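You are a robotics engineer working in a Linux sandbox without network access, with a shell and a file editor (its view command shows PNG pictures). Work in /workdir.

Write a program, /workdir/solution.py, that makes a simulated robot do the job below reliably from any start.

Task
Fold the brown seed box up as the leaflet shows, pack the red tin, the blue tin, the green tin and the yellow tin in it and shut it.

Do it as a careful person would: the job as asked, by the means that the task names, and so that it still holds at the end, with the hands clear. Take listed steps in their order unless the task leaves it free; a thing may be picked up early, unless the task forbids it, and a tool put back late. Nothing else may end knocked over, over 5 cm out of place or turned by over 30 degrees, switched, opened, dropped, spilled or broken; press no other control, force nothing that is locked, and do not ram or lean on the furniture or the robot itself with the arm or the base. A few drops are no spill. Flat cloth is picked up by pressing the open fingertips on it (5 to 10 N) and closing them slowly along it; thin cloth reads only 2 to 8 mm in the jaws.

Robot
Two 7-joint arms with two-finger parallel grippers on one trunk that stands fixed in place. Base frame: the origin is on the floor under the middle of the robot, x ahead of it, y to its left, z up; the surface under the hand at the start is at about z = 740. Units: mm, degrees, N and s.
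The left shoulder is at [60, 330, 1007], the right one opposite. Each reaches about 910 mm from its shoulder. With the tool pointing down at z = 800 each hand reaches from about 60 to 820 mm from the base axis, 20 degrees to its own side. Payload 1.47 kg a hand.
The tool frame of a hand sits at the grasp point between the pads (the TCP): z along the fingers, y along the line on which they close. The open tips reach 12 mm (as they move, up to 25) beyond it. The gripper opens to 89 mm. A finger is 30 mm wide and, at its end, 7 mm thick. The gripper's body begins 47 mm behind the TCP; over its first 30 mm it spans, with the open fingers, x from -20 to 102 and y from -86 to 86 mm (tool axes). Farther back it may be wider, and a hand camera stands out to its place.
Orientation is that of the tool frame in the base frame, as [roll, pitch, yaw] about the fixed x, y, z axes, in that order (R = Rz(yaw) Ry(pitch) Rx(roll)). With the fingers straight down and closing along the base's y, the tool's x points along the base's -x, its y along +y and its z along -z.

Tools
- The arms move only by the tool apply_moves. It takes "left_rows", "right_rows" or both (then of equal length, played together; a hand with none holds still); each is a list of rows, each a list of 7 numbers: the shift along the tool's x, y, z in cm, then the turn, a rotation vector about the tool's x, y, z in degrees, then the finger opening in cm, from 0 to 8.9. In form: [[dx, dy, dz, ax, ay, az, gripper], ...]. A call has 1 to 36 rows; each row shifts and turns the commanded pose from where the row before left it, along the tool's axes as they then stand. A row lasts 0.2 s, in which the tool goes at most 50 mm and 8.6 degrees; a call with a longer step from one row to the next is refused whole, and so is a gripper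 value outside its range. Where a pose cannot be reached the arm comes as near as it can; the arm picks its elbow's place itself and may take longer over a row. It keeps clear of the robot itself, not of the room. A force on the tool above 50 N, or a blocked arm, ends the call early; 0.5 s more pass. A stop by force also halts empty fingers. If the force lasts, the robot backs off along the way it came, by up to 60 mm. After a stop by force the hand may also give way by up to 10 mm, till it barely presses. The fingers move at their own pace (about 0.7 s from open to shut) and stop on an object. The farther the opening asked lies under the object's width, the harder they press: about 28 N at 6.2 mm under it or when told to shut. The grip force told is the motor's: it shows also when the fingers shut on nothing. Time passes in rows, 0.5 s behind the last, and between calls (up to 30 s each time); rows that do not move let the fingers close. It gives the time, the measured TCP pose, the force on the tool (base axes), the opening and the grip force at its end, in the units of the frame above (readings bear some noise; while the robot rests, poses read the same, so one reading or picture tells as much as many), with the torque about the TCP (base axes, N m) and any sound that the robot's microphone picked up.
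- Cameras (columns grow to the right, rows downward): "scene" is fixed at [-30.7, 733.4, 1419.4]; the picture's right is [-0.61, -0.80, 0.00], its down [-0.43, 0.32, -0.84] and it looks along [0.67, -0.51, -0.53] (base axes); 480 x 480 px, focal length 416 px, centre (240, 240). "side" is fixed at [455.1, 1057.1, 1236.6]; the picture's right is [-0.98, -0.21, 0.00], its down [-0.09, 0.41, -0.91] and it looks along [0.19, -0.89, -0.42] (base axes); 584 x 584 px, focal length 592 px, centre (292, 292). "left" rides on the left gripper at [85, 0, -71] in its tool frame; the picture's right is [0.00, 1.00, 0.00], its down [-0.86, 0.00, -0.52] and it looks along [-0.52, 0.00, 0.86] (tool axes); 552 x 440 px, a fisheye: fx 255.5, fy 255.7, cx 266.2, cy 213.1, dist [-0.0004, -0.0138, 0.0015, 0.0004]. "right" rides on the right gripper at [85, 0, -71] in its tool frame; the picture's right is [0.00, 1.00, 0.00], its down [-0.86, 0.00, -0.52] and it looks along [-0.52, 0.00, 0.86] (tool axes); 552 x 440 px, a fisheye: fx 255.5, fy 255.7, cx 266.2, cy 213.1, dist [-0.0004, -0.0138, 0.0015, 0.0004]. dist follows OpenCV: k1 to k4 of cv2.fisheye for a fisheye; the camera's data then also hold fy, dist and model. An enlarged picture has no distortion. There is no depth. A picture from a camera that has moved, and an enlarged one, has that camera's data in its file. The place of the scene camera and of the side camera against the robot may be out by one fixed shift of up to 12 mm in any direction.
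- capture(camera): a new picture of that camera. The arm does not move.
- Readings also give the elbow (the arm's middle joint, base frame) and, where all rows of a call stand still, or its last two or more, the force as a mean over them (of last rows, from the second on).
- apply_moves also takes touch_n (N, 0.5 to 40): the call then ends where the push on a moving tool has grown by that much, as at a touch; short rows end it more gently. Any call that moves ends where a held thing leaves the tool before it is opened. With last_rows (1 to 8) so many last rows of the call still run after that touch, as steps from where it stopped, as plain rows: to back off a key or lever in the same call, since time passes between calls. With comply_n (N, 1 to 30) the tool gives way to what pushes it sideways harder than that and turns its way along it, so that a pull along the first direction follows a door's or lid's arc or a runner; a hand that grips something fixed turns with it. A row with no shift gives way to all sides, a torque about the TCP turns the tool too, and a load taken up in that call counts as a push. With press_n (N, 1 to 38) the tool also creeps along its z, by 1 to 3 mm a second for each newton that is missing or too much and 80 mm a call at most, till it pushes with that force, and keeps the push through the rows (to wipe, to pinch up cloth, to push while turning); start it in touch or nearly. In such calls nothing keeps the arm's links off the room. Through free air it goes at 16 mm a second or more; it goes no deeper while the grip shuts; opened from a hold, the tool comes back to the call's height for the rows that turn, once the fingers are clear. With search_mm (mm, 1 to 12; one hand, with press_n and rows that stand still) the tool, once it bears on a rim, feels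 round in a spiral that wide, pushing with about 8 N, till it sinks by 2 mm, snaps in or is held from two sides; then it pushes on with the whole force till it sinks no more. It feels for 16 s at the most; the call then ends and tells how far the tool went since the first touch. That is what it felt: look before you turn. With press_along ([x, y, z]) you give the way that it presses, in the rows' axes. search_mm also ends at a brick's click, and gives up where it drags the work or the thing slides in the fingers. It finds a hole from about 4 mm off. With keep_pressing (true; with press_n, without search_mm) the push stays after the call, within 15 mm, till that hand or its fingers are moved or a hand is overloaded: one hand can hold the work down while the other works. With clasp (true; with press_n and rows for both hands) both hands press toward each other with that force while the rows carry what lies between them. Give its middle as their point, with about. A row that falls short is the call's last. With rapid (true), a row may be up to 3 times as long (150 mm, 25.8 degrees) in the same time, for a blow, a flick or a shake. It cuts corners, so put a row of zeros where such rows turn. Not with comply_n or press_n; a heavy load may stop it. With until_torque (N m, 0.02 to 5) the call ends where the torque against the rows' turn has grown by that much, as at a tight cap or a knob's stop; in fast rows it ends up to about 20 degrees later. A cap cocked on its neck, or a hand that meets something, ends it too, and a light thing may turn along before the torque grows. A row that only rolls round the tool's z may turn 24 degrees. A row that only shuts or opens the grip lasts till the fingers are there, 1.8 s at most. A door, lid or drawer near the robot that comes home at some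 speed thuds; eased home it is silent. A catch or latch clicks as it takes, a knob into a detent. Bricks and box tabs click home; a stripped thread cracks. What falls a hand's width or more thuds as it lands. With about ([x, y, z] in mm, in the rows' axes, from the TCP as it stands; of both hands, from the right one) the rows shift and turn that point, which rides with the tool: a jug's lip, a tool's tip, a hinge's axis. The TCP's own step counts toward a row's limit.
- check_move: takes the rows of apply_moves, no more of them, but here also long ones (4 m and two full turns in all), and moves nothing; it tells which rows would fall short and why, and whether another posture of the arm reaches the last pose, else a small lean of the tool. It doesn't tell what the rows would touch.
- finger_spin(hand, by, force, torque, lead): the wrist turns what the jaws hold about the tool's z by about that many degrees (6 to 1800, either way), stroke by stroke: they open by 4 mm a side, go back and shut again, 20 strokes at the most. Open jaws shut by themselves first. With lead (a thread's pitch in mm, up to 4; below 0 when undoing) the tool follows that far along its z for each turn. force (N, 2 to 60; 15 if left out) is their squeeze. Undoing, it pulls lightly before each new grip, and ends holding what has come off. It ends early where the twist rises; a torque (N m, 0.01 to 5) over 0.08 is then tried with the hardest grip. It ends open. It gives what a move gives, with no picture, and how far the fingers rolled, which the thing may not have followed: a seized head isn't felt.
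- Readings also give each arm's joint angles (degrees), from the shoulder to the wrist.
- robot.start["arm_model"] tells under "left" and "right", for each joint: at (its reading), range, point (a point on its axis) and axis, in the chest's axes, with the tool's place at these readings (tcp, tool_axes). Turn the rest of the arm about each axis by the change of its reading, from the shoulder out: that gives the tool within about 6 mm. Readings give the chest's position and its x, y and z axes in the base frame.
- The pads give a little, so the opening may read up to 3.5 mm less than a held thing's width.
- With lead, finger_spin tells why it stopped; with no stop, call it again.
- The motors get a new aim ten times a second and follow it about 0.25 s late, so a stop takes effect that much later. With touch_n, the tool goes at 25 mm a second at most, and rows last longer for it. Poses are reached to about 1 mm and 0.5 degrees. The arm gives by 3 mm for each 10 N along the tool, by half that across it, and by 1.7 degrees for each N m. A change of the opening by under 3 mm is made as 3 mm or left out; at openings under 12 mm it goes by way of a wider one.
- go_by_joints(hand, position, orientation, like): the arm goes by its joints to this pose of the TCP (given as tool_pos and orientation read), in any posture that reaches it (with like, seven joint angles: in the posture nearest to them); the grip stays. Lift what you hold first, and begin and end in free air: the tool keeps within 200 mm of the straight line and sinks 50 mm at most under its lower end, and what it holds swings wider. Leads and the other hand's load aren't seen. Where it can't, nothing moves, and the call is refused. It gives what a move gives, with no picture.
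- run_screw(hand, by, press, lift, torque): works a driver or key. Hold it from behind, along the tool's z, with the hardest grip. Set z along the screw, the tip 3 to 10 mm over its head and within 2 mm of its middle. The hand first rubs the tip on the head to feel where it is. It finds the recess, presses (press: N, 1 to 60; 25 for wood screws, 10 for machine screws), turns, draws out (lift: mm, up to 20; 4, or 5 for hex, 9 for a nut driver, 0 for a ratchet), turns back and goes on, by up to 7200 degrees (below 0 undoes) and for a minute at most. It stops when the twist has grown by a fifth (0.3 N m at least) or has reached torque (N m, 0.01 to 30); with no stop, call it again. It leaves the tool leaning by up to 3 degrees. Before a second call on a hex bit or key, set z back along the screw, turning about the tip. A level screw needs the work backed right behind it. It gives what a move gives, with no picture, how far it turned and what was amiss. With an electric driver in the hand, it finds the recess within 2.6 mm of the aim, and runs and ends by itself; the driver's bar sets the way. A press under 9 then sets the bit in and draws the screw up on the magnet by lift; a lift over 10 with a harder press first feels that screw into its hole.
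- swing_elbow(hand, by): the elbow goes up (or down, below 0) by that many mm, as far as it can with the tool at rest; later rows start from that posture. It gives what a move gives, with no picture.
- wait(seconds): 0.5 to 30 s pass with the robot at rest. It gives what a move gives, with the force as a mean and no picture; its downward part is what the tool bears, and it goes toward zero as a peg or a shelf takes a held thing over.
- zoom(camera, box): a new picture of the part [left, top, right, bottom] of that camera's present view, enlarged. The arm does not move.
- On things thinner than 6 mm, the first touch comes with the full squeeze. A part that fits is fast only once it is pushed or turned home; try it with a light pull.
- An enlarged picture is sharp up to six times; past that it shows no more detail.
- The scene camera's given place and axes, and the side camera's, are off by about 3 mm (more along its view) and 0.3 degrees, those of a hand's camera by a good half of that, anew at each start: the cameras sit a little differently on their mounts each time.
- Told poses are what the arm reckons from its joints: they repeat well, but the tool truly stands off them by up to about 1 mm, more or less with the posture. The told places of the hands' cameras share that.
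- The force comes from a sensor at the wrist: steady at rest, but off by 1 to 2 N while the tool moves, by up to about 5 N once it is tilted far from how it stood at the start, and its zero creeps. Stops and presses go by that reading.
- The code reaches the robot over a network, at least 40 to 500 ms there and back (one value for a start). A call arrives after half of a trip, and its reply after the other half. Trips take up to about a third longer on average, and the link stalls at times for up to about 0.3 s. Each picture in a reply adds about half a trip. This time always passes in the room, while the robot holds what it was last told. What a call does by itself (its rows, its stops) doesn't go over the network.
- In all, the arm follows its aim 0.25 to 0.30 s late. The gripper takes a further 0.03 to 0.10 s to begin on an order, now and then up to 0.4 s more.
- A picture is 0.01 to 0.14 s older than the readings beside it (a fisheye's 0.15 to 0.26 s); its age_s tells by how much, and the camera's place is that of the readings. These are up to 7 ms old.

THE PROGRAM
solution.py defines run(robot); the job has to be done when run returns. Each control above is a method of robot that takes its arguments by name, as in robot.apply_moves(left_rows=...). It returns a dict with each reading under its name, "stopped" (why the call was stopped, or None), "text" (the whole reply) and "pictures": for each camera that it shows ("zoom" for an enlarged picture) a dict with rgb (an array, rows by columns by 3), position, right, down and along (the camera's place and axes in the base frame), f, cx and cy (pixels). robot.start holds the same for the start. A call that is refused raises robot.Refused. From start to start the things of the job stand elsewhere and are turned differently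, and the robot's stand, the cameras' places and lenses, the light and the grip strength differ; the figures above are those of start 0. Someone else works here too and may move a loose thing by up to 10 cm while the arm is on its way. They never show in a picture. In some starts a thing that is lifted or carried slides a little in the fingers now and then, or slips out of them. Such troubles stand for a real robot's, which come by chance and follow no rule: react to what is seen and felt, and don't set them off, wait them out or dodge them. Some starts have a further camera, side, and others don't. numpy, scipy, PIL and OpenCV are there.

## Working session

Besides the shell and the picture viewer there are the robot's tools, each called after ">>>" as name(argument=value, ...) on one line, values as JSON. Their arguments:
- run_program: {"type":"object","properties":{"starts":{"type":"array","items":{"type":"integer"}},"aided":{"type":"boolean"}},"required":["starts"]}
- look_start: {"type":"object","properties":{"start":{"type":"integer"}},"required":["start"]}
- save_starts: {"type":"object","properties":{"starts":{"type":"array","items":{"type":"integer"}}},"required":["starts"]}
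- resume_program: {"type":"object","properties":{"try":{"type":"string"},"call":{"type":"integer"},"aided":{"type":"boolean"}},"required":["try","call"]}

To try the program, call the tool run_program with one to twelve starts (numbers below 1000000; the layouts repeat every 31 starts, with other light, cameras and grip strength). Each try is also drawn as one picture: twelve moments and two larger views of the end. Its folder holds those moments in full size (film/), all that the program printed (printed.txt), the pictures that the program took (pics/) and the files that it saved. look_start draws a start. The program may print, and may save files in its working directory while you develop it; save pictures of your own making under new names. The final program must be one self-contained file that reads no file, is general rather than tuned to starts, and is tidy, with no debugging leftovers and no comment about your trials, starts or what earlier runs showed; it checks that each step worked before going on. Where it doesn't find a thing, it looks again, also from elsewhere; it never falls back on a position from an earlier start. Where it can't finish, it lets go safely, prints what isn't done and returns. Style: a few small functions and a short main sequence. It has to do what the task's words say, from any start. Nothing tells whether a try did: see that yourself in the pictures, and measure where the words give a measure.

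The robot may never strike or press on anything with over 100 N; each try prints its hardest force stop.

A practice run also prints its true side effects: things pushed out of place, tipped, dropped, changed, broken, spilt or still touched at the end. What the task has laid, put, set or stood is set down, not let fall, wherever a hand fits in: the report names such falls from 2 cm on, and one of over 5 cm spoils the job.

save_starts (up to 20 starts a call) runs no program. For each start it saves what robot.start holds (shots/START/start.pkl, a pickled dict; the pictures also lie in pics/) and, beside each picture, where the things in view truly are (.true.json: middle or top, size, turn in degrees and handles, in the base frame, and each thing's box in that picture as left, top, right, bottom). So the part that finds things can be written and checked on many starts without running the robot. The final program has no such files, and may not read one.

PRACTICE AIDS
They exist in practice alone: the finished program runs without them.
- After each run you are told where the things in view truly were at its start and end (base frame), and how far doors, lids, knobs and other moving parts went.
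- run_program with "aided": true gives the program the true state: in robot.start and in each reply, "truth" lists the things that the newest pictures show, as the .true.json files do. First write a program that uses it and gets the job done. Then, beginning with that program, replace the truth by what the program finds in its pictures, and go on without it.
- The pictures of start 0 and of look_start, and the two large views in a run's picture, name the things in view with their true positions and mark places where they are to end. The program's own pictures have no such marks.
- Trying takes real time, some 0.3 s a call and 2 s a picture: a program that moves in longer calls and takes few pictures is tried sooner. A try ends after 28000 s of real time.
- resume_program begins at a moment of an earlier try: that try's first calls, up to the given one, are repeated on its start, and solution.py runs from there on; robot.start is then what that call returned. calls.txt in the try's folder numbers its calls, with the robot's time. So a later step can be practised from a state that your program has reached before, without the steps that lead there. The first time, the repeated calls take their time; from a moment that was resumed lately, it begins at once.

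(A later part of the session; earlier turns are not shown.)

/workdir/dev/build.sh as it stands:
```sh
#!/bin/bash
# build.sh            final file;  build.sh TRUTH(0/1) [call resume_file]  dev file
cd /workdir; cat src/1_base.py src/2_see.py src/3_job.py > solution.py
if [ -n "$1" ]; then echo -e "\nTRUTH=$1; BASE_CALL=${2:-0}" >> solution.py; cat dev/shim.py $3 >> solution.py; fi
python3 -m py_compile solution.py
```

>>> resume_program(try="060_start142", call=226)

```text
start 142: the program ran to its end; ended at 481 s after 8 calls; force stops 0; side effects: swap box lid is still touched; picture: runs/063_start142/film.png
truly, at the start (base frame, mm): brown seed box middle [543.0, 171.0, 741.0], turned -94.0 degrees; tin middle [543.0, -95.0, 758.0], turned -81.0 degrees; brown seed box inside top [545.0, 171.0, 743.0], turned -94.0 degrees; tin middle [573.0, -174.0, 758.0], turned -72.0 degrees; tin middle [622.0, -66.0, 758.0], turned -63.0 degrees; tin middle [651.0, -144.0, 758.0], turned -54.0 degrees; tin board middle [597.0, -120.0, 745.0], turned -69.0 degrees; brown seed box front wall middle [445.0, 179.0, 741.0], turned to -0.0 degrees (shut 90.0, open 0.0); brown seed box wall top middle [420.0, 180.0, 741.0], turned to -0.0 degrees (shut 90.0, open 0.0); brown seed box inner wall middle [396.0, 182.0, 741.0], turned to 0.0 degrees (shut 90.0, open 0.0); brown seed box right front ear middle [435.0, 76.0, 741.0], turned to -0.0 degrees (shut 90.0, open 0.0); brown seed box left front ear middle [451.0, 281.0, 741.0], turned to -0.0 degrees (shut 90.0, open 0.0); brown seed box right side middle [535.0, 68.0, 741.0], turned to 0.0 degrees (shut 90.0, open 0.0); brown seed box left side middle [551.0, 274.0, 741.0], turned to 0.0 degrees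 (shut 90.0, open 0.0); brown seed box right back ear middle [632.0, 61.0, 741.0], turned to 0.0 degrees (shut 90.0, open 0.0); brown seed box back wall middle [641.0, 163.0, 741.0], turned to -0.0 degrees (shut 90.0, open 0.0)
truly, at the end (base frame, mm): brown seed box middle [524.0, 171.0, 783.0], turned 90.0 degrees; tin middle [543.0, -95.0, 758.0], turned -81.0 degrees; brown seed box inside top [521.0, 171.0, 783.0], turned 90.0 degrees; tin middle [573.0, -174.0, 758.0], turned -72.0 degrees; tin middle [622.0, -66.0, 758.0], turned -63.0 degrees; tin middle [651.0, -144.0, 758.0], turned -54.0 degrees; brown seed box lid middle [344.0, 170.0, 741.0], turned to -0.0 degrees (shut 90.0, open 0.0); brown seed box back wall middle [437.0, 171.0, 741.0], turned to 32.8 degrees (shut 90.0, open 0.0); brown seed box left lid wing middle [342.0, 77.0, 742.0], turned to 1.5 degrees (shut 90.0, open 0.0); brown seed box right lid wing middle [341.0, 255.0, 756.0], turned to 63.4 degrees (shut 90.0, open 0.0); brown seed box lid flap middle [256.0, 170.0, 741.0], turned to -0.0 degrees (shut 90.0, open 0.0); brown seed box left back ear middle [453.0, 114.0, 762.0], turned to 96.4 degrees (shut 90.0, open 0.0); brown seed box right back ear middle [451.0, 227.0, 762.0], turned to 92.6 degrees (shut 90.0, open 0.0); brown seed box left side middle [512.0, 90.0, 801.0], turned to 91.8 degrees (shut 90.0, open 0.0); brown seed box right side middle [511.0, 252.0, 801.0], turned to 91.0 degrees (shut 90.0, open 0.0); brown seed box wall top middle [562.0, 171.0, 859.0], turned to 83.7 degrees (shut 90.0, open 0.0)
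truly, parts that move: brown seed box front wall turns from 90 (shut) to 0 (open) degrees: -0 at the start, -0 to -0 on the way, -0 at the end; brown seed box wall top turns from 90 (shut) to 0 (open) degrees: -0 at the start, -0 to 83.7 on the way, 83.7 at the end; brown seed box inner wall turns from 90 (shut) to 0 (open) degrees: 0 at the start, 0 to 0 on the way, 0 at the end; brown seed box right front ear turns from 90 (shut) to 0 (open) degrees: -0 at the start, -0 to -0 on the way, -0 at the end; brown seed box left front ear turns from 90 (shut) to 0 (open) degrees: -0 at the start, -0 to -0 on the way, -0 at the end; brown seed box right side turns from 90 (shut) to 0 (open) degrees: 0 at the start, 0 to 91 on the way, 91 at the end; brown seed box left side turns from 90 (shut) to 0 (open) degrees: 0 at the start, 0 to 91.8 on the way, 91.8 at the end; brown seed box right back ear turns from 90 (shut) to 0 (open) degrees: 0 at the start, 0 to 92.6 on the way, 92.6 at the end
old
[-1.1  0.6  1.6] [-0.4 -0.6  7.3]
[-0.1 -0.1 -4. ] [-8.2  3.6 29.7]
[-1.6  0.7  3.4] [ 2.3 -1.   4.5]
new [-5.2  2.8 15. ]
[-1.1  0.6  0.4] [-2.2  0.4 12.3]
[-0.5  0.1 -1.5] [-4.1  1.4 17.5]
[-0.9  0.3 -0.4] [-3.6  0.6 21.1]
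[-0.8  0.1  0.4] [-1.3 -0.2 15.2]
```

```bash
cd /workdir && dev/build.sh && tail -2 solution.py
```

```text
        to_do.pop(0)
    print('Not done: ' + '; '.join(to_do) if to_do else 'The box is folded, packed and shut.')
```

```bash
cd /workdir && dev/build.sh && cat src/1_base.py src/2_see.py src/3_job.py | cmp - solution.py && echo clean
```

```text
clean
```

>>> run_program(starts=[186,218,250,282,314,347,380,413,446,478,511,548], aided=false)

```text
start 186: the program ran to its end; ended at 784 s after 378 calls; force stops 0; side effects: none; picture: runs/064_start186/film.png
truly, at the start (base frame, mm): brown seed box middle [535.0, 36.0, 741.0], turned -111.0 degrees; tin middle [561.0, -306.0, 758.0], turned 15.0 degrees; brown seed box inside top [537.0, 35.0, 743.0], turned -111.0 degrees; tin middle [636.0, -268.0, 758.0], turned 24.0 degrees; tin middle [522.0, -232.0, 758.0], turned 33.0 degrees; tin middle [597.0, -193.0, 758.0], turned 42.0 degrees; tin board middle [579.0, -250.0, 745.0], turned 27.0 degrees; brown seed box right back ear middle [588.0, -96.0, 741.0], turned to 0.0 degrees (shut 90.0, open 0.0); brown seed box inner wall middle [398.0, 90.0, 741.0], turned to 0.0 degrees (shut 90.0, open 0.0); brown seed box wall top middle [420.0, 81.0, 741.0], turned to -0.0 degrees (shut 90.0, open 0.0); brown seed box front wall middle [444.0, 72.0, 741.0], turned to -0.0 degrees (shut 90.0, open 0.0); brown seed box right side middle [497.0, -60.0, 741.0], turned to 0.0 degrees (shut 90.0, open 0.0); brown seed box right lid wing middle [681.0, -122.0, 741.0], turned to 0.0 degrees (shut 90.0, open 0.0); brown seed box right front ear middle [404.0, -23.0, 741.0], turned to -0.0 degrees (shut 90.0, open 0.0); brown seed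 box left front ear middle [479.0, 168.0, 741.0], turned to -0.0 degrees (shut 90.0, open 0.0); brown seed box left side middle [573.0, 132.0, 741.0], turned to 0.0 degrees (shut 90.0, open 0.0)
truly, at the end (base frame, mm): brown seed box middle [542.0, 172.0, 741.0], turned 89.0 degrees; tin middle [569.0, 206.0, 755.0], turned 14.0 degrees; brown seed box inside top [540.0, 172.0, 743.0], turned 89.0 degrees; tin middle [513.0, 206.0, 755.0], turned 24.0 degrees; tin middle [571.0, 137.0, 755.0], turned 32.0 degrees; tin middle [512.0, 138.0, 755.0], turned 42.0 degrees; brown seed box left lid wing middle [538.0, 94.0, 767.0], turned to 87.8 degrees (shut 90.0, open 0.0); brown seed box right lid wing middle [541.0, 249.0, 767.0], turned to 87.8 degrees (shut 90.0, open 0.0); brown seed box left side middle [540.0, 91.0, 763.0], turned to 91.5 degrees (shut 90.0, open 0.0); brown seed box right side middle [543.0, 253.0, 763.0], turned to 91.2 degrees (shut 90.0, open 0.0); brown seed box left back ear middle [470.0, 116.0, 762.0], turned to 96.0 degrees (shut 90.0, open 0.0); brown seed box right back ear middle [470.0, 230.0, 762.0], turned to 92.1 degrees (shut 90.0, open 0.0); brown seed box left front ear middle [614.0, 117.0, 762.0], turned to 89.6 degrees (shut 90.0, open 0.0); brown seed box lid middle [537.0, 172.0, 784.0], turned to 90.1 degrees (shut 90.0, open 0.0); brown seed box right front ear middle [616.0, 224.0, 762.0], turned to 89.6 degrees (shut 90.0, open 0.0); brown seed box wall top middle [615.0, 170.0, 785.0], turned to 85.1 degrees (shut 90.0, open 0.0)
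truly, parts that move: brown seed box right back ear turns from 90 (shut) to 0 (open) degrees: 0 at the start, -70.5 to 160 on the way, 92.1 at the end; brown seed box inner wall turns from 90 (shut) to 0 (open) degrees: 0 at the start, 0 to 109.4 on the way, 93.9 at the end; brown seed box wall top turns from 90 (shut) to 0 (open) degrees: -0 at the start, -0 to 86.6 on the way, 85.1 at the end; brown seed box front wall turns from 90 (shut) to 0 (open) degrees: -0 at the start, -1.1 to 90.6 on the way, 89.3 at the end; brown seed box right side turns from 90 (shut) to 0 (open) degrees: 0 at the start, 0 to 158.1 on the way, 91.2 at the end; brown seed box right lid wing turns from 90 (shut) to 0 (open) degrees: 0 at the start, 0 to 118.4 on the way, 87.8 at the end; brown seed box right front ear turns from 90 (shut) to 0 (open) degrees: -0 at the start, -70.6 to 154.1 on the way, 89.6 at the end; brown seed box left front ear turns from 90 (shut) to 0 (open) degrees: -0 at the start, -75.5 to 156.9 on the way, 89.6 at the end
The box is folded, packed and shut.

start 218: the program ran to its end; ended at 837 s after 408 calls; force stops 0; side effects: none; picture: runs/064_start218/film.png
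truly, at the start (base frame, mm): brown seed box middle [600.0, 191.0, 741.0], turned -1.0 degrees; tin middle [589.0, -186.0, 758.0], turned 5.0 degrees; brown seed box inside top [600.0, 193.0, 743.0], turned -1.0 degrees; tin middle [669.0, -161.0, 758.0], turned 14.0 degrees; tin middle [564.0, -106.0, 758.0], turned 23.0 degrees; tin middle [644.0, -81.0, 758.0], turned 32.0 degrees; brown seed box left side middle [497.0, 193.0, 741.0], turned to 0.0 degrees (shut 90.0, open 0.0); brown seed box left back ear middle [499.0, 290.0, 741.0], turned to 0.0 degrees (shut 90.0, open 0.0); brown seed box left front ear middle [496.0, 92.0, 741.0], turned to -0.0 degrees (shut 90.0, open 0.0); tin board middle [617.0, -134.0, 745.0], turned 17.0 degrees; brown seed box back wall middle [602.0, 289.0, 741.0], turned to -0.0 degrees (shut 90.0, open 0.0); brown seed box front wall middle [599.0, 93.0, 741.0], turned to -0.0 degrees (shut 90.0, open 0.0); brown seed box left lid wing middle [510.0, 386.0, 741.0], turned to 0.0 degrees (shut 90.0, open 0.0); brown seed box wall top middle [599.0, 68.0, 741.0], turned to -0.0 degrees (shut 90.0, open 0.0); brown seed box inner wall middle [598.0, 43.0, 741.0], turned to 0.0 degrees (shut 90.0, open 0.0); brown seed box lid middle [603.0, 382.0, 741.0], turned to 0.0 degrees (shut 90.0, open 0.0)
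truly, at the end (base frame, mm): brown seed box middle [544.0, 173.0, 741.0], turned 91.0 degrees; tin middle [574.0, 209.0, 755.0], turned 7.0 degrees; brown seed box inside top [542.0, 173.0, 743.0], turned 91.0 degrees; tin middle [514.0, 206.0, 755.0], turned 15.0 degrees; tin middle [574.0, 141.0, 755.0], turned 25.0 degrees; tin middle [516.0, 139.0, 755.0], turned 31.0 degrees; brown seed box left lid wing middle [543.0, 95.0, 765.0], turned to 87.7 degrees (shut 90.0, open 0.0); brown seed box left side middle [545.0, 92.0, 763.0], turned to 91.4 degrees (shut 90.0, open 0.0); brown seed box right lid wing middle [539.0, 250.0, 765.0], turned to 87.6 degrees (shut 90.0, open 0.0); brown seed box right side middle [542.0, 254.0, 763.0], turned to 90.8 degrees (shut 90.0, open 0.0); brown seed box left back ear middle [472.0, 115.0, 762.0], turned to 91.2 degrees (shut 90.0, open 0.0); brown seed box right back ear middle [470.0, 228.0, 763.0], turned to 91.4 degrees (shut 90.0, open 0.0); brown seed box right front ear middle [616.0, 228.0, 763.0], turned to 89.6 degrees (shut 90.0, open 0.0); brown seed box left front ear middle [618.0, 121.0, 762.0], turned to 89.6 degrees (shut 90.0, open 0.0); brown seed box lid middle [539.0, 173.0, 782.0], turned to 91.8 degrees (shut 90.0, open 0.0); brown seed box wall top middle [617.0, 174.0, 785.0], turned to 81.0 degrees (shut 90.0, open 0.0)
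truly, parts that move: brown seed box left side turns from 90 (shut) to 0 (open) degrees: 0 at the start, 0 to 158.5 on the way, 91.4 at the end; brown seed box left back ear turns from 90 (shut) to 0 (open) degrees: 0 at the start, -72 to 161 on the way, 91.2 at the end; brown seed box left front ear turns from 90 (shut) to 0 (open) degrees: -0 at the start, -72 to 155.8 on the way, 89.6 at the end; brown seed box back wall turns from 90 (shut) to 0 (open) degrees: -0 at the start, -0.4 to 90.6 on the way, 90.6 at the end; brown seed box front wall turns from 90 (shut) to 0 (open) degrees: -0 at the start, -1 to 90.6 on the way, 89.4 at the end; brown seed box left lid wing turns from 90 (shut) to 0 (open) degrees: 0 at the start, 0 to 118.5 on the way, 87.7 at the end; brown seed box wall top turns from 90 (shut) to 0 (open) degrees: -0 at the start, -0 to 82.6 on the way, 81 at the end; brown seed box inner wall turns from 90 (shut) to 0 (open) degrees: 0 at the start, 0 to 109.2 on the way, 97.9 at the end
Trouble: the fingers miss the yellow tin
The box is folded, packed and shut.

start 250: the program ran to its end; ended at 858 s after 390 calls; force stops 0; side effects: none; picture: runs/064_start250/film.png
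truly, at the start (base frame, mm): brown seed box middle [625.0, 218.0, 741.0], turned 43.0 degrees; tin middle [577.0, -107.0, 758.0], turned -127.0 degrees; brown seed box inside top [623.0, 220.0, 743.0], turned 43.0 degrees; tin middle [542.0, -184.0, 758.0], turned -118.0 degrees; tin middle [653.0, -142.0, 758.0], turned -109.0 degrees; tin middle [618.0, -219.0, 758.0], turned -100.0 degrees; tin board middle [598.0, -163.0, 745.0], turned -115.0 degrees; brown seed box left back ear middle [483.0, 219.0, 741.0], turned to 0.0 degrees (shut 90.0, open 0.0); brown seed box left lid wing middle [424.0, 295.0, 741.0], turned to 0.0 degrees (shut 90.0, open 0.0); brown seed box back wall middle [557.0, 290.0, 741.0], turned to -0.0 degrees (shut 90.0, open 0.0); brown seed box left side middle [549.0, 147.0, 741.0], turned to 0.0 degrees (shut 90.0, open 0.0); brown seed box lid middle [493.0, 357.0, 741.0], turned to 0.0 degrees (shut 90.0, open 0.0); brown seed box lid flap middle [433.0, 422.0, 741.0], turned to 0.0 degrees (shut 90.0, open 0.0); brown seed box right lid wing middle [559.0, 423.0, 741.0], turned to 0.0 degrees (shut 90.0, open 0.0); brown seed box right back ear middle [632.0, 360.0, 741.0], turned to 0.0 degrees (shut 90.0, open 0.0); brown seed box left front ear middle [618.0, 75.0, 741.0], turned to -0.0 degrees (shut 90.0, open 0.0)
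truly, at the end (base frame, mm): brown seed box middle [544.0, 172.0, 741.0], turned 91.0 degrees; tin middle [572.0, 208.0, 755.0], turned -129.0 degrees; brown seed box inside top [542.0, 172.0, 743.0], turned 91.0 degrees; tin middle [514.0, 207.0, 755.0], turned -116.0 degrees; tin middle [573.0, 139.0, 755.0], turned -108.0 degrees; tin middle [517.0, 139.0, 755.0], turned -98.0 degrees; brown seed box left lid wing middle [543.0, 95.0, 766.0], turned to 87.8 degrees (shut 90.0, open 0.0); brown seed box right lid wing middle [540.0, 250.0, 766.0], turned to 87.7 degrees (shut 90.0, open 0.0); brown seed box left side middle [545.0, 91.0, 763.0], turned to 91.6 degrees (shut 90.0, open 0.0); brown seed box right side middle [542.0, 253.0, 763.0], turned to 90.9 degrees (shut 90.0, open 0.0); brown seed box left back ear middle [473.0, 114.0, 762.0], turned to 92.6 degrees (shut 90.0, open 0.0); brown seed box right back ear middle [470.0, 228.0, 762.0], turned to 92.4 degrees (shut 90.0, open 0.0); brown seed box right front ear middle [616.0, 228.0, 763.0], turned to 89.6 degrees (shut 90.0, open 0.0); brown seed box lid middle [539.0, 172.0, 782.0], turned to 91.0 degrees (shut 90.0, open 0.0); brown seed box left front ear middle [618.0, 120.0, 762.0], turned to 89.6 degrees (shut 90.0, open 0.0); brown seed box wall top middle [617.0, 174.0, 785.0], turned to 83.5 degrees (shut 90.0, open 0.0)
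truly, parts that move: brown seed box left back ear turns from 90 (shut) to 0 (open) degrees: 0 at the start, -73.3 to 160.8 on the way, 92.6 at the end; brown seed box left lid wing turns from 90 (shut) to 0 (open) degrees: 0 at the start, 0 to 122 on the way, 87.8 at the end; brown seed box back wall turns from 90 (shut) to 0 (open) degrees: -0 at the start, -0 to 90.7 on the way, 90.7 at the end; brown seed box left side turns from 90 (shut) to 0 (open) degrees: 0 at the start, 0 to 158.9 on the way, 91.6 at the end; brown seed box lid turns from 90 (shut) to 0 (open) degrees: 0 at the start, -1.3 to 91 on the way, 91 at the end; brown seed box lid flap turns from 90 (shut) to 0 (open) degrees: 0 at the start, 0 to 143.7 on the way, 89.4 at the end; brown seed box right lid wing turns from 90 (shut) to 0 (open) degrees: 0 at the start, 0 to 118.2 on the way, 87.7 at the end; brown seed box right back ear turns from 90 (shut) to 0 (open) degrees: 0 at the start, -73.8 to 160.8 on the way, 92.4 at the end
The box is folded, packed and shut.

start 282: the program ran to its end; ended at 778 s after 390 calls; force stops 0; side effects: none; picture: runs/064_start282/film.png
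truly, at the start (base frame, mm): brown seed box middle [503.0, 223.0, 741.0], turned 4.0 degrees; tin middle [447.0, -123.0, 758.0], turned -89.0 degrees; brown seed box inside top [503.0, 225.0, 743.0], turned 4.0 degrees; tin middle [466.0, -205.0, 758.0], turned -80.0 degrees; tin middle [529.0, -104.0, 758.0], turned -71.0 degrees; tin middle [548.0, -186.0, 758.0], turned -62.0 degrees; tin board middle [498.0, -154.0, 745.0], turned -77.0 degrees; brown seed box left side middle [400.0, 216.0, 741.0], turned to 0.0 degrees (shut 90.0, open 0.0); brown seed box left back ear middle [393.0, 313.0, 741.0], turned to 0.0 degrees (shut 90.0, open 0.0); brown seed box left front ear middle [407.0, 116.0, 741.0], turned to -0.0 degrees (shut 90.0, open 0.0); brown seed box back wall middle [495.0, 321.0, 741.0], turned to -0.0 degrees (shut 90.0, open 0.0); brown seed box front wall middle [510.0, 125.0, 741.0], turned to -0.0 degrees (shut 90.0, open 0.0); brown seed box wall top middle [512.0, 101.0, 741.0], turned to -0.0 degrees (shut 90.0, open 0.0); brown seed box inner wall middle [514.0, 76.0, 741.0], turned to 0.0 degrees (shut 90.0, open 0.0); brown seed box left lid wing middle [395.0, 410.0, 741.0], turned to 0.0 degrees (shut 90.0, open 0.0); brown seed box right side middle [606.0, 231.0, 741.0], turned to 0.0 degrees (shut 90.0, open 0.0)
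truly, at the end (base frame, mm): brown seed box middle [543.0, 172.0, 741.0], turned 91.0 degrees; tin middle [573.0, 208.0, 755.0], turned -88.0 degrees; brown seed box inside top [542.0, 172.0, 743.0], turned 91.0 degrees; tin middle [516.0, 207.0, 755.0], turned -79.0 degrees; tin middle [576.0, 140.0, 755.0], turned -70.0 degrees; tin middle [516.0, 138.0, 755.0], turned -61.0 degrees; brown seed box left lid wing middle [543.0, 95.0, 767.0], turned to 87.8 degrees (shut 90.0, open 0.0); brown seed box right lid wing middle [540.0, 250.0, 767.0], turned to 87.7 degrees (shut 90.0, open 0.0); brown seed box left side middle [545.0, 91.0, 763.0], turned to 91.5 degrees (shut 90.0, open 0.0); brown seed box right side middle [542.0, 253.0, 763.0], turned to 91.2 degrees (shut 90.0, open 0.0); brown seed box left back ear middle [473.0, 114.0, 762.0], turned to 93.7 degrees (shut 90.0, open 0.0); brown seed box right back ear middle [470.0, 228.0, 762.0], turned to 93.2 degrees (shut 90.0, open 0.0); brown seed box right front ear middle [616.0, 228.0, 762.0], turned to 89.6 degrees (shut 90.0, open 0.0); brown seed box left front ear middle [618.0, 120.0, 762.0], turned to 89.6 degrees (shut 90.0, open 0.0); brown seed box lid middle [539.0, 172.0, 783.0], turned to 90.3 degrees (shut 90.0, open 0.0); brown seed box wall top middle [617.0, 174.0, 785.0], turned to 83.6 degrees (shut 90.0, open 0.0)
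truly, parts that move: brown seed box left side turns from 90 (shut) to 0 (open) degrees: 0 at the start, 0 to 159.1 on the way, 91.5 at the end; brown seed box left back ear turns from 90 (shut) to 0 (open) degrees: 0 at the start, -73.8 to 163.6 on the way, 93.7 at the end; brown seed box left front ear turns from 90 (shut) to 0 (open) degrees: -0 at the start, -73.8 to 154.2 on the way, 89.6 at the end; brown seed box back wall turns from 90 (shut) to 0 (open) degrees: -0 at the start, -0 to 90.7 on the way, 90.7 at the end; brown seed box front wall turns from 90 (shut) to 0 (open) degrees: -0 at the start, -0.9 to 90.6 on the way, 89.4 at the end; brown seed box wall top turns from 90 (shut) to 0 (open) degrees: -0 at the start, -0 to 87.6 on the way, 83.6 at the end; brown seed box inner wall turns from 90 (shut) to 0 (open) degrees: 0 at the start, 0 to 109.2 on the way, 95.4 at the end; brown seed box left lid wing turns from 90 (shut) to 0 (open) degrees: 0 at the start, 0 to 122.8 on the way, 87.8 at the end
The box is folded, packed and shut.

start 314: the program ran to its end; ended at 829 s after 467 calls; force stops 0; side effects: none; picture: runs/064_start314/film.png
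truly, at the start (base frame, mm): brown seed box middle [585.0, 126.0, 741.0], turned 42.0 degrees; tin middle [645.0, -122.0, 758.0], turned 150.0 degrees; brown seed box inside top [584.0, 127.0, 743.0], turned 42.0 degrees; tin middle [565.0, -97.0, 758.0], turned 159.0 degrees; tin middle [620.0, -202.0, 758.0], turned 168.0 degrees; tin middle [540.0, -177.0, 758.0], turned 177.0 degrees; brown seed box left back ear middle [444.0, 130.0, 741.0], turned to 0.0 degrees (shut 90.0, open 0.0); brown seed box left side middle [508.0, 57.0, 741.0], turned to 0.0 degrees (shut 90.0, open 0.0); tin board middle [592.0, -149.0, 745.0], turned 162.0 degrees; brown seed box left lid wing middle [386.0, 208.0, 741.0], turned to 0.0 degrees (shut 90.0, open 0.0); brown seed box back wall middle [520.0, 199.0, 741.0], turned to -0.0 degrees (shut 90.0, open 0.0); brown seed box lid middle [458.0, 268.0, 741.0], turned to -0.0 degrees (shut 90.0, open 0.0); brown seed box left front ear middle [575.0, -18.0, 741.0], turned to -0.0 degrees (shut 90.0, open 0.0); brown seed box right back ear middle [597.0, 267.0, 741.0], turned to 0.0 degrees (shut 90.0, open 0.0); brown seed box front wall middle [651.0, 52.0, 741.0], turned to -0.0 degrees (shut 90.0, open 0.0); brown seed box lid flap middle [399.0, 335.0, 741.0], turned to 0.0 degrees (shut 90.0, open 0.0)
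truly, at the end (base frame, mm): brown seed box middle [533.0, 169.0, 741.0], turned 90.0 degrees; tin middle [694.0, 91.0, 753.0], turned 155.0 degrees; brown seed box inside top [532.0, 169.0, 743.0], turned 90.0 degrees; tin middle [565.0, -97.0, 758.0], turned 159.0 degrees; tin middle [620.0, -202.0, 758.0], turned 168.0 degrees; tin middle [540.0, -177.0, 758.0], turned 177.0 degrees; brown seed box wall top middle [607.0, 170.0, 785.0], turned to 84.0 degrees (shut 90.0, open 0.0); brown seed box left front ear middle [607.0, 116.0, 762.0], turned to 89.6 degrees (shut 90.0, open 0.0); brown seed box inner wall middle [603.0, 170.0, 764.0], turned to 95.0 degrees (shut 90.0, open 0.0); brown seed box front wall middle [610.0, 170.0, 763.0], turned to 89.4 degrees (shut 90.0, open 0.0); brown seed box left side middle [534.0, 89.0, 763.0], turned to 91.8 degrees (shut 90.0, open 0.0); brown seed box right front ear middle [607.0, 224.0, 763.0], turned to 89.6 degrees (shut 90.0, open 0.0); brown seed box left back ear middle [462.0, 113.0, 762.0], turned to 93.6 degrees (shut 90.0, open 0.0); brown seed box right side middle [533.0, 251.0, 763.0], turned to 90.9 degrees (shut 90.0, open 0.0); brown seed box right back ear middle [461.0, 226.0, 763.0], turned to 91.7 degrees (shut 90.0, open 0.0); brown seed box back wall middle [438.0, 169.0, 753.0], turned to 31.5 degrees (shut 90.0, open 0.0)
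truly, parts that move: brown seed box left back ear turns from 90 (shut) to 0 (open) degrees: 0 at the start, -74.4 to 163.2 on the way, 93.6 at the end; brown seed box left side turns from 90 (shut) to 0 (open) degrees: 0 at the start, 0 to 159.3 on the way, 91.8 at the end; brown seed box left lid wing turns from 90 (shut) to 0 (open) degrees: 0 at the start, 0 to 118.9 on the way, 62.5 at the end; brown seed box back wall turns from 90 (shut) to 0 (open) degrees: -0 at the start, -0.2 to 85.9 on the way, 31.5 at the end; brown seed box lid turns from 90 (shut) to 0 (open) degrees: -0 at the start, -0.9 to 0.2 on the way, -0.9 at the end; brown seed box left front ear turns from 90 (shut) to 0 (open) degrees: -0 at the start, -74.5 to 154.5 on the way, 89.6 at the end; brown seed box right back ear turns from 90 (shut) to 0 (open) degrees: 0 at the start, -71.8 to 160.3 on the way, 91.7 at the end; brown seed box front wall turns from 90 (shut) to 0 (open) degrees: -0 at the start, -1 to 90.6 on the way, 89.4 at the end
Trouble: stopped in row 11 (right hand): the held thing left the tool; the commanded pose is now the measured one
Trouble: a hand cannot get to where it is needed
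Trouble: a hand cannot get to where it is needed
Trouble: a hand cannot get to where it is needed
Trouble: a hand cannot get to where it is needed
Trouble: a hand cannot get to where it is needed
Not done: pack the four tins; shut the lid

start 347: the program ran to its end; ended at 787 s after 381 calls; force stops 0; side effects: none; picture: runs/064_start347/film.png
truly, at the start (base frame, mm): brown seed box middle [491.0, 103.0, 741.0], turned -22.0 degrees; tin middle [575.0, -160.0, 758.0], turned 147.0 degrees; brown seed box inside top [492.0, 105.0, 743.0], turned -22.0 degrees; tin middle [496.0, -130.0, 758.0], turned 156.0 degrees; tin middle [544.0, -239.0, 758.0], turned 165.0 degrees; tin middle [466.0, -209.0, 758.0], turned 174.0 degrees; brown seed box left side middle [396.0, 142.0, 741.0], turned to 0.0 degrees (shut 90.0, open 0.0); brown seed box front wall middle [455.0, 12.0, 741.0], turned to -0.0 degrees (shut 90.0, open 0.0); brown seed box left front ear middle [358.0, 49.0, 741.0], turned to -0.0 degrees (shut 90.0, open 0.0); brown seed box wall top middle [445.0, -11.0, 741.0], turned to -0.0 degrees (shut 90.0, open 0.0); brown seed box back wall middle [528.0, 195.0, 741.0], turned to -0.0 degrees (shut 90.0, open 0.0); brown seed box left back ear middle [432.0, 232.0, 741.0], turned to 0.0 degrees (shut 90.0, open 0.0); brown seed box inner wall middle [436.0, -34.0, 741.0], turned to 0.0 degrees (shut 90.0, open 0.0); brown seed box right side middle [587.0, 65.0, 741.0], turned to 0.0 degrees (shut 90.0, open 0.0); brown seed box right front ear middle [550.0, -28.0, 741.0], turned to -0.0 degrees (shut 90.0, open 0.0); brown seed box right back ear middle [623.0, 156.0, 741.0], turned to 0.0 degrees (shut 90.0, open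 0.0)
truly, at the end (base frame, mm): brown seed box middle [547.0, 174.0, 741.0], turned 90.0 degrees; tin middle [577.0, 207.0, 755.0], turned 148.0 degrees; brown seed box inside top [545.0, 174.0, 743.0], turned 90.0 degrees; tin middle [520.0, 207.0, 755.0], turned 157.0 degrees; tin middle [577.0, 138.0, 755.0], turned 166.0 degrees; tin middle [519.0, 140.0, 755.0], turned 175.0 degrees; brown seed box right lid wing middle [545.0, 251.0, 767.0], turned to 87.7 degrees (shut 90.0, open 0.0); brown seed box left lid wing middle [545.0, 96.0, 767.0], turned to 87.8 degrees (shut 90.0, open 0.0); brown seed box right side middle [547.0, 255.0, 763.0], turned to 90.9 degrees (shut 90.0, open 0.0); brown seed box left side middle [547.0, 93.0, 763.0], turned to 91.5 degrees (shut 90.0, open 0.0); brown seed box left back ear middle [475.0, 117.0, 762.0], turned to 92.8 degrees (shut 90.0, open 0.0); brown seed box right back ear middle [475.0, 231.0, 762.0], turned to 93.6 degrees (shut 90.0, open 0.0); brown seed box right front ear middle [620.0, 228.0, 763.0], turned to 89.6 degrees (shut 90.0, open 0.0); brown seed box left front ear middle [620.0, 120.0, 762.0], turned to 89.6 degrees (shut 90.0, open 0.0); brown seed box lid middle [542.0, 174.0, 783.0], turned to 90.4 degrees (shut 90.0, open 0.0); brown seed box wall top middle [620.0, 174.0, 785.0], turned to 81.2 degrees (shut 90.0, open 0.0)
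truly, parts that move: brown seed box left side turns from 90 (shut) to 0 (open) degrees: 0 at the start, 0 to 159 on the way, 91.5 at the end; brown seed box front wall turns from 90 (shut) to 0 (open) degrees: -0 at the start, -0.9 to 90.6 on the way, 89.4 at the end; brown seed box left front ear turns from 90 (shut) to 0 (open) degrees: -0 at the start, -73.5 to 154.8 on the way, 89.6 at the end; brown seed box wall top turns from 90 (shut) to 0 (open) degrees: -0 at the start, -0 to 89.2 on the way, 81.2 at the end; brown seed box back wall turns from 90 (shut) to 0 (open) degrees: -0 at the start, -0 to 90.7 on the way, 90.7 at the end; brown seed box left back ear turns from 90 (shut) to 0 (open) degrees: 0 at the start, -73.5 to 161.2 on the way, 92.8 at the end; brown seed box inner wall turns from 90 (shut) to 0 (open) degrees: 0 at the start, 0 to 109.5 on the way, 97.8 at the end; brown seed box right side turns from 90 (shut) to 0 (open) degrees: 0 at the start, 0 to 158.7 on the way, 90.9 at the end
The box is folded, packed and shut.

start 380: the program ran to its end; ended at 787 s after 380 calls; force stops 0; side effects: none; picture: runs/064_start380/film.png
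truly, at the start (base frame, mm): brown seed box middle [520.0, 216.0, 741.0], turned -23.0 degrees; tin middle [605.0, -65.0, 758.0], turned -118.0 degrees; brown seed box inside top [521.0, 217.0, 743.0], turned -23.0 degrees; tin middle [581.0, -146.0, 758.0], turned -109.0 degrees; tin middle [685.0, -89.0, 758.0], turned -100.0 degrees; tin middle [662.0, -170.0, 758.0], turned -91.0 degrees; brown seed box left side middle [425.0, 255.0, 741.0], turned to 0.0 degrees (shut 90.0, open 0.0); brown seed box left back ear middle [462.0, 345.0, 741.0], turned to 0.0 degrees (shut 90.0, open 0.0); brown seed box back wall middle [558.0, 306.0, 741.0], turned to -0.0 degrees (shut 90.0, open 0.0); brown seed box left front ear middle [386.0, 162.0, 741.0], turned to -0.0 degrees (shut 90.0, open 0.0); brown seed box front wall middle [482.0, 125.0, 741.0], turned to -0.0 degrees (shut 90.0, open 0.0); brown seed box wall top middle [473.0, 102.0, 741.0], turned to -0.0 degrees (shut 90.0, open 0.0); brown seed box inner wall middle [463.0, 79.0, 741.0], turned to 0.0 degrees (shut 90.0, open 0.0); brown seed box right side middle [615.0, 176.0, 741.0], turned to 0.0 degrees (shut 90.0, open 0.0); brown seed box left lid wing middle [508.0, 431.0, 741.0], turned to 0.0 degrees (shut 90.0, open 0.0); brown seed box right back ear middle [652.0, 266.0, 741.0], turned to 0.0 degrees (shut 90.0, open 0.0)
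truly, at the end (base frame, mm): brown seed box middle [538.0, 169.0, 741.0], turned 90.0 degrees; tin middle [566.0, 206.0, 755.0], turned -116.0 degrees; brown seed box inside top [536.0, 169.0, 743.0], turned 90.0 degrees; tin middle [508.0, 205.0, 755.0], turned -109.0 degrees; tin middle [565.0, 137.0, 755.0], turned -99.0 degrees; tin middle [509.0, 137.0, 755.0], turned -91.0 degrees; brown seed box right lid wing middle [536.0, 247.0, 767.0], turned to 87.7 degrees (shut 90.0, open 0.0); brown seed box left lid wing middle [536.0, 92.0, 767.0], turned to 87.8 degrees (shut 90.0, open 0.0); brown seed box right side middle [538.0, 251.0, 763.0], turned to 90.8 degrees (shut 90.0, open 0.0); brown seed box left side middle [538.0, 89.0, 763.0], turned to 91.5 degrees (shut 90.0, open 0.0); brown seed box left back ear middle [466.0, 113.0, 762.0], turned to 93.5 degrees (shut 90.0, open 0.0); brown seed box right back ear middle [465.0, 226.0, 763.0], turned to 90.3 degrees (shut 90.0, open 0.0); brown seed box right front ear middle [611.0, 223.0, 763.0], turned to 89.6 degrees (shut 90.0, open 0.0); brown seed box left front ear middle [611.0, 116.0, 762.0], turned to 89.6 degrees (shut 90.0, open 0.0); brown seed box lid middle [533.0, 169.0, 783.0], turned to 90.4 degrees (shut 90.0, open 0.0); brown seed box wall top middle [611.0, 169.0, 785.0], turned to 82.0 degrees (shut 90.0, open 0.0)
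truly, parts that move: brown seed box left side turns from 90 (shut) to 0 (open) degrees: 0 at the start, 0 to 159 on the way, 91.5 at the end; brown seed box left back ear turns from 90 (shut) to 0 (open) degrees: 0 at the start, -73.6 to 162.7 on the way, 93.5 at the end; brown seed box back wall turns from 90 (shut) to 0 (open) degrees: -0 at the start, -0 to 90.6 on the way, 90.6 at the end; brown seed box left front ear turns from 90 (shut) to 0 (open) degrees: -0 at the start, -73.7 to 154.9 on the way, 89.6 at the end; brown seed box front wall turns from 90 (shut) to 0 (open) degrees: -0 at the start, -0.9 to 90.6 on the way, 89.4 at the end; brown seed box wall top turns from 90 (shut) to 0 (open) degrees: -0 at the start, -0 to 83.7 on the way, 82 at the end; brown seed box inner wall turns from 90 (shut) to 0 (open) degrees: 0 at the start, 0 to 109.5 on the way, 97 at the end; brown seed box right side turns from 90 (shut) to 0 (open) degrees: 0 at the start, 0 to 158.2 on the way, 90.8 at the end
The box is folded, packed and shut.

start 413: the program ran to its end; ended at 803 s after 388 calls; force stops 0; side effects: none; picture: runs/064_start413/film.png
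truly, at the start (base frame, mm): brown seed box middle [537.0, 45.0, 741.0], turned -114.0 degrees; tin middle [488.0, -303.0, 758.0], turned -11.0 degrees; brown seed box inside top [538.0, 44.0, 743.0], turned -114.0 degrees; tin middle [572.0, -302.0, 758.0], turned -2.0 degrees; tin middle [487.0, -219.0, 758.0], turned 7.0 degrees; tin middle [571.0, -218.0, 758.0], turned 16.0 degrees; brown seed box front wall middle [447.0, 84.0, 741.0], turned to -0.0 degrees (shut 90.0, open 0.0); brown seed box wall top middle [424.0, 94.0, 741.0], turned to -0.0 degrees (shut 90.0, open 0.0); brown seed box right front ear middle [404.0, -10.0, 741.0], turned to -0.0 degrees (shut 90.0, open 0.0); brown seed box inner wall middle [401.0, 104.0, 741.0], turned to 0.0 degrees (shut 90.0, open 0.0); brown seed box right side middle [496.0, -50.0, 741.0], turned to 0.0 degrees (shut 90.0, open 0.0); brown seed box left front ear middle [486.0, 179.0, 741.0], turned to -0.0 degrees (shut 90.0, open 0.0); brown seed box left side middle [578.0, 139.0, 741.0], turned to 0.0 degrees (shut 90.0, open 0.0); brown seed box back wall middle [627.0, 5.0, 741.0], turned to -0.0 degrees (shut 90.0, open 0.0); brown seed box right back ear middle [585.0, -89.0, 741.0], turned to 0.0 degrees (shut 90.0, open 0.0); brown seed box left back ear middle [667.0, 100.0, 741.0], turned to 0.0 degrees (shut 90.0, open 0.0)
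truly, at the end (base frame, mm): brown seed box middle [544.0, 172.0, 741.0], turned 91.0 degrees; tin middle [572.0, 207.0, 755.0], turned -10.0 degrees; brown seed box inside top [543.0, 172.0, 743.0], turned 91.0 degrees; tin middle [519.0, 207.0, 755.0], turned -1.0 degrees; tin middle [573.0, 138.0, 755.0], turned 8.0 degrees; tin middle [515.0, 139.0, 755.0], turned 16.0 degrees; brown seed box left lid wing middle [543.0, 94.0, 766.0], turned to 87.8 degrees (shut 90.0, open 0.0); brown seed box right lid wing middle [541.0, 249.0, 766.0], turned to 87.7 degrees (shut 90.0, open 0.0); brown seed box left side middle [545.0, 91.0, 763.0], turned to 91.5 degrees (shut 90.0, open 0.0); brown seed box right side middle [543.0, 253.0, 763.0], turned to 90.9 degrees (shut 90.0, open 0.0); brown seed box left back ear middle [474.0, 114.0, 762.0], turned to 94.9 degrees (shut 90.0, open 0.0); brown seed box right back ear middle [471.0, 228.0, 763.0], turned to 91.7 degrees (shut 90.0, open 0.0); brown seed box right front ear middle [617.0, 227.0, 763.0], turned to 89.6 degrees (shut 90.0, open 0.0); brown seed box left front ear middle [618.0, 119.0, 762.0], turned to 89.6 degrees (shut 90.0, open 0.0); brown seed box lid middle [540.0, 172.0, 783.0], turned to 90.8 degrees (shut 90.0, open 0.0); brown seed box wall top middle [618.0, 172.0, 785.0], turned to 81.5 degrees (shut 90.0, open 0.0)
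truly, parts that move: brown seed box front wall turns from 90 (shut) to 0 (open) degrees: -0 at the start, -1 to 90.6 on the way, 89.4 at the end; brown seed box wall top turns from 90 (shut) to 0 (open) degrees: -0 at the start, -0 to 85.1 on the way, 81.5 at the end; brown seed box right front ear turns from 90 (shut) to 0 (open) degrees: -0 at the start, -72.5 to 153.7 on the way, 89.6 at the end; brown seed box inner wall turns from 90 (shut) to 0 (open) degrees: 0 at the start, 0 to 109.3 on the way, 97.4 at the end; brown seed box right side turns from 90 (shut) to 0 (open) degrees: 0 at the start, 0 to 158.7 on the way, 90.9 at the end; brown seed box left front ear turns from 90 (shut) to 0 (open) degrees: -0 at the start, -73.3 to 155.2 on the way, 89.6 at the end; brown seed box left side turns from 90 (shut) to 0 (open) degrees: 0 at the start, 0 to 158.9 on the way, 91.5 at the end; brown seed box back wall turns from 90 (shut) to 0 (open) degrees: -0 at the start, -0.1 to 90.6 on the way, 90.6 at the end
The box is folded, packed and shut.

start 446: the program ran to its end; ended at 808 s after 376 calls; force stops 0; side effects: none; picture: runs/064_start446/film.png
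truly, at the start (base frame, mm): brown seed box middle [548.0, 170.0, 741.0], turned -119.0 degrees; tin middle [595.0, -184.0, 758.0], turned 26.0 degrees; brown seed box inside top [549.0, 169.0, 743.0], turned -119.0 degrees; tin middle [661.0, -132.0, 758.0], turned 35.0 degrees; tin middle [543.0, -117.0, 758.0], turned 44.0 degrees; tin middle [609.0, -66.0, 758.0], turned 53.0 degrees; brown seed box wall top middle [441.0, 230.0, 741.0], turned to -0.0 degrees (shut 90.0, open 0.0); brown seed box inner wall middle [419.0, 242.0, 741.0], turned to 0.0 degrees (shut 90.0, open 0.0); brown seed box front wall middle [462.0, 218.0, 741.0], turned to -0.0 degrees (shut 90.0, open 0.0); brown seed box right front ear middle [410.0, 129.0, 741.0], turned to -0.0 degrees (shut 90.0, open 0.0); tin board middle [602.0, -125.0, 745.0], turned 38.0 degrees; brown seed box right side middle [497.0, 80.0, 741.0], turned to 0.0 degrees (shut 90.0, open 0.0); brown seed box left front ear middle [511.0, 309.0, 741.0], turned to -0.0 degrees (shut 90.0, open 0.0); brown seed box left side middle [599.0, 259.0, 741.0], turned to 0.0 degrees (shut 90.0, open 0.0); brown seed box back wall middle [633.0, 121.0, 741.0], turned to -0.0 degrees (shut 90.0, open 0.0); brown seed box right back ear middle [582.0, 32.0, 741.0], turned to 0.0 degrees (shut 90.0, open 0.0)
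truly, at the end (base frame, mm): brown seed box middle [547.0, 173.0, 741.0], turned 91.0 degrees; tin middle [575.0, 208.0, 755.0], turned 28.0 degrees; brown seed box inside top [545.0, 173.0, 743.0], turned 91.0 degrees; tin middle [519.0, 208.0, 755.0], turned 36.0 degrees; tin middle [576.0, 141.0, 755.0], turned 46.0 degrees; tin middle [518.0, 140.0, 755.0], turned 54.0 degrees; brown seed box left lid wing middle [545.0, 95.0, 766.0], turned to 87.8 degrees (shut 90.0, open 0.0); brown seed box left side middle [548.0, 92.0, 763.0], turned to 91.5 degrees (shut 90.0, open 0.0); brown seed box right lid wing middle [544.0, 251.0, 766.0], turned to 87.7 degrees (shut 90.0, open 0.0); brown seed box right side middle [546.0, 254.0, 763.0], turned to 91.3 degrees (shut 90.0, open 0.0); brown seed box left back ear middle [477.0, 116.0, 762.0], turned to 96.0 degrees (shut 90.0, open 0.0); brown seed box right back ear middle [474.0, 229.0, 762.0], turned to 92.9 degrees (shut 90.0, open 0.0); brown seed box left front ear middle [621.0, 120.0, 762.0], turned to 89.6 degrees (shut 90.0, open 0.0); brown seed box right front ear middle [620.0, 228.0, 762.0], turned to 89.6 degrees (shut 90.0, open 0.0); brown seed box lid middle [542.0, 173.0, 782.0], turned to 91.0 degrees (shut 90.0, open 0.0); brown seed box wall top middle [620.0, 174.0, 785.0], turned to 81.8 degrees (shut 90.0, open 0.0)
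truly, parts that move: brown seed box wall top turns from 90 (shut) to 0 (open) degrees: -0 at the start, -0 to 82.1 on the way, 81.8 at the end; brown seed box inner wall turns from 90 (shut) to 0 (open) degrees: 0 at the start, 0 to 108.4 on the way, 97.1 at the end; brown seed box front wall turns from 90 (shut) to 0 (open) degrees: -0 at the start, -1 to 90.6 on the way, 89.4 at the end; brown seed box right front ear turns from 90 (shut) to 0 (open) degrees: -0 at the start, -73.5 to 155.2 on the way, 89.6 at the end; brown seed box right side turns from 90 (shut) to 0 (open) degrees: 0 at the start, 0 to 159 on the way, 91.3 at the end; brown seed box left front ear turns from 90 (shut) to 0 (open) degrees: -0 at the start, -74.3 to 155.2 on the way, 89.6 at the end; brown seed box left side turns from 90 (shut) to 0 (open) degrees: 0 at the start, 0 to 159.2 on the way, 91.5 at the end; brown seed box back wall turns from 90 (shut) to 0 (open) degrees: -0 at the start, -0 to 90.7 on the way, 90.7 at the end
The box is folded, packed and shut.

start 478: the program ran to its end; ended at 811 s after 405 calls; force stops 0; side effects: none; picture: runs/064_start478/film.png
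truly, at the start (base frame, mm): brown seed box middle [635.0, 262.0, 741.0], turned -6.0 degrees; tin middle [581.0, -5.0, 758.0], turned -141.0 degrees; brown seed box inside top [636.0, 263.0, 743.0], turned -6.0 degrees; tin middle [528.0, -70.0, 758.0], turned -132.0 degrees; tin middle [647.0, -58.0, 758.0], turned -123.0 degrees; tin middle [594.0, -123.0, 758.0], turned -114.0 degrees; tin board middle [588.0, -64.0, 745.0], turned -129.0 degrees; brown seed box left front ear middle [523.0, 172.0, 741.0], turned to -0.0 degrees (shut 90.0, open 0.0); brown seed box left side middle [533.0, 272.0, 741.0], turned to 0.0 degrees (shut 90.0, open 0.0); brown seed box left back ear middle [543.0, 369.0, 741.0], turned to 0.0 degrees (shut 90.0, open 0.0); brown seed box front wall middle [625.0, 164.0, 741.0], turned to -0.0 degrees (shut 90.0, open 0.0); brown seed box wall top middle [623.0, 139.0, 741.0], turned to -0.0 degrees (shut 90.0, open 0.0); brown seed box inner wall middle [620.0, 115.0, 741.0], turned to 0.0 degrees (shut 90.0, open 0.0); brown seed box back wall middle [646.0, 359.0, 741.0], turned to -0.0 degrees (shut 90.0, open 0.0); brown seed box left lid wing middle [563.0, 464.0, 741.0], turned to 0.0 degrees (shut 90.0, open 0.0)
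truly, at the end (base frame, mm): brown seed box middle [547.0, 170.0, 741.0], turned 91.0 degrees; tin middle [577.0, 205.0, 755.0], turned -140.0 degrees; brown seed box inside top [545.0, 170.0, 743.0], turned 91.0 degrees; tin middle [518.0, 204.0, 755.0], turned -132.0 degrees; tin middle [576.0, 137.0, 755.0], turned -122.0 degrees; tin middle [517.0, 137.0, 755.0], turned -114.0 degrees; brown seed box left lid wing middle [545.0, 93.0, 766.0], turned to 87.8 degrees (shut 90.0, open 0.0); brown seed box left side middle [548.0, 89.0, 763.0], turned to 91.5 degrees (shut 90.0, open 0.0); brown seed box right lid wing middle [544.0, 248.0, 766.0], turned to 87.7 degrees (shut 90.0, open 0.0); brown seed box right side middle [546.0, 252.0, 763.0], turned to 90.9 degrees (shut 90.0, open 0.0); brown seed box left back ear middle [475.0, 113.0, 762.0], turned to 91.7 degrees (shut 90.0, open 0.0); brown seed box right back ear middle [473.0, 226.0, 763.0], turned to 90.8 degrees (shut 90.0, open 0.0); brown seed box left front ear middle [621.0, 117.0, 762.0], turned to 89.6 degrees (shut 90.0, open 0.0); brown seed box right front ear middle [619.0, 225.0, 763.0], turned to 89.6 degrees (shut 90.0, open 0.0); brown seed box lid middle [542.0, 170.0, 783.0], turned to 90.7 degrees (shut 90.0, open 0.0); brown seed box wall top middle [620.0, 171.0, 785.0], turned to 81.7 degrees (shut 90.0, open 0.0)
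truly, parts that move: brown seed box left front ear turns from 90 (shut) to 0 (open) degrees: -0 at the start, -70.2 to 155.4 on the way, 89.6 at the end; brown seed box left side turns from 90 (shut) to 0 (open) degrees: 0 at the start, 0 to 158 on the way, 91.5 at the end; brown seed box left back ear turns from 90 (shut) to 0 (open) degrees: 0 at the start, -70.2 to 159.2 on the way, 91.7 at the end; brown seed box front wall turns from 90 (shut) to 0 (open) degrees: -0 at the start, -1 to 90.6 on the way, 89.4 at the end; brown seed box wall top turns from 90 (shut) to 0 (open) degrees: -0 at the start, -0 to 99 on the way, 81.7 at the end; brown seed box inner wall turns from 90 (shut) to 0 (open) degrees: 0 at the start, 0 to 109.2 on the way, 97.3 at the end; brown seed box back wall turns from 90 (shut) to 0 (open) degrees: -0 at the start, -0.9 to 90.6 on the way, 90.6 at the end; brown seed box left lid wing turns from 90 (shut) to 0 (open) degrees: 0 at the start, 0 to 120.4 on the way, 87.8 at the end
The box is folded, packed and shut.

start 511: the program ran to its end; ended at 864 s after 467 calls; force stops 0; side effects: none; picture: runs/064_start511/film.png
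truly, at the start (base frame, mm): brown seed box middle [479.0, 218.0, 741.0], turned 27.0 degrees; tin middle [540.0, -190.0, 758.0], turned -68.0 degrees; brown seed box inside top [478.0, 219.0, 743.0], turned 27.0 degrees; tin middle [588.0, -260.0, 758.0], turned -59.0 degrees; tin middle [610.0, -143.0, 758.0], turned -50.0 degrees; tin middle [657.0, -213.0, 758.0], turned -41.0 degrees; brown seed box left front ear middle [432.0, 82.0, 741.0], turned to -0.0 degrees (shut 90.0, open 0.0); brown seed box left side middle [387.0, 171.0, 741.0], turned to 0.0 degrees (shut 90.0, open 0.0); brown seed box front wall middle [523.0, 130.0, 741.0], turned to -0.0 degrees (shut 90.0, open 0.0); brown seed box wall top middle [535.0, 108.0, 741.0], turned to -0.0 degrees (shut 90.0, open 0.0); brown seed box inner wall middle [546.0, 86.0, 741.0], turned to 0.0 degrees (shut 90.0, open 0.0); tin board middle [599.0, -201.0, 745.0], turned -56.0 degrees; brown seed box left back ear middle [343.0, 259.0, 741.0], turned to 0.0 degrees (shut 90.0, open 0.0); brown seed box back wall middle [435.0, 306.0, 741.0], turned to -0.0 degrees (shut 90.0, open 0.0); brown seed box right front ear middle [616.0, 175.0, 741.0], turned to -0.0 degrees (shut 90.0, open 0.0); brown seed box right side middle [571.0, 264.0, 741.0], turned to 0.0 degrees (shut 90.0, open 0.0)
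truly, at the end (base frame, mm): brown seed box middle [582.0, 177.0, 741.0], turned 99.0 degrees; tin middle [603.0, 215.0, 755.0], turned -59.0 degrees; brown seed box inside top [580.0, 176.0, 743.0], turned 99.0 degrees; tin middle [547.0, 206.0, 755.0], turned -50.0 degrees; tin middle [615.0, 148.0, 755.0], turned -40.0 degrees; tin middle [558.0, 138.0, 755.0], turned -31.0 degrees; brown seed box left lid wing middle [420.0, 65.0, 805.0], turned to 57.5 degrees (shut 90.0, open 0.0); brown seed box right side middle [569.0, 257.0, 763.0], turned to 91.1 degrees (shut 90.0, open 0.0); brown seed box left back ear middle [520.0, 110.0, 762.0], turned to 95.6 degrees (shut 90.0, open 0.0); brown seed box right lid wing middle [394.0, 234.0, 805.0], turned to 61.6 degrees (shut 90.0, open 0.0); brown seed box left side middle [594.0, 97.0, 763.0], turned to 91.7 degrees (shut 90.0, open 0.0); brown seed box right back ear middle [502.0, 222.0, 762.0], turned to 93.0 degrees (shut 90.0, open 0.0); brown seed box right front ear middle [646.0, 241.0, 762.0], turned to 89.6 degrees (shut 90.0, open 0.0); brown seed box lid middle [404.0, 149.0, 791.0], turned to -2.5 degrees (shut 90.0, open 0.0); brown seed box lid flap middle [346.0, 141.0, 837.0], turned to 88.0 degrees (shut 90.0, open 0.0); brown seed box back wall middle [487.0, 162.0, 751.0], turned to 27.2 degrees (shut 90.0, open 0.0)
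truly, parts that move: brown seed box left front ear turns from 90 (shut) to 0 (open) degrees: -0 at the start, -74.8 to 155.6 on the way, 89.6 at the end; brown seed box left side turns from 90 (shut) to 0 (open) degrees: 0 at the start, 0 to 159.4 on the way, 91.7 at the end; brown seed box front wall turns from 90 (shut) to 0 (open) degrees: -0 at the start, -1 to 90.6 on the way, 89.4 at the end; brown seed box wall top turns from 90 (shut) to 0 (open) degrees: -0 at the start, -0 to 89.6 on the way, 83.3 at the end; brown seed box inner wall turns from 90 (shut) to 0 (open) degrees: 0 at the start, 0 to 109.3 on the way, 95.7 at the end; brown seed box left back ear turns from 90 (shut) to 0 (open) degrees: 0 at the start, -74.7 to 166.7 on the way, 95.6 at the end; brown seed box back wall turns from 90 (shut) to 0 (open) degrees: -0 at the start, -0.9 to 85.2 on the way, 27.2 at the end; brown seed box right front ear turns from 90 (shut) to 0 (open) degrees: -0 at the start, -73.3 to 155.4 on the way, 89.6 at the end
Trouble: the box is nowhere to be seen
Trouble: the box is nowhere to be seen
Trouble: the box is nowhere to be seen
Trouble: the box is nowhere to be seen
Trouble: the box is nowhere to be seen
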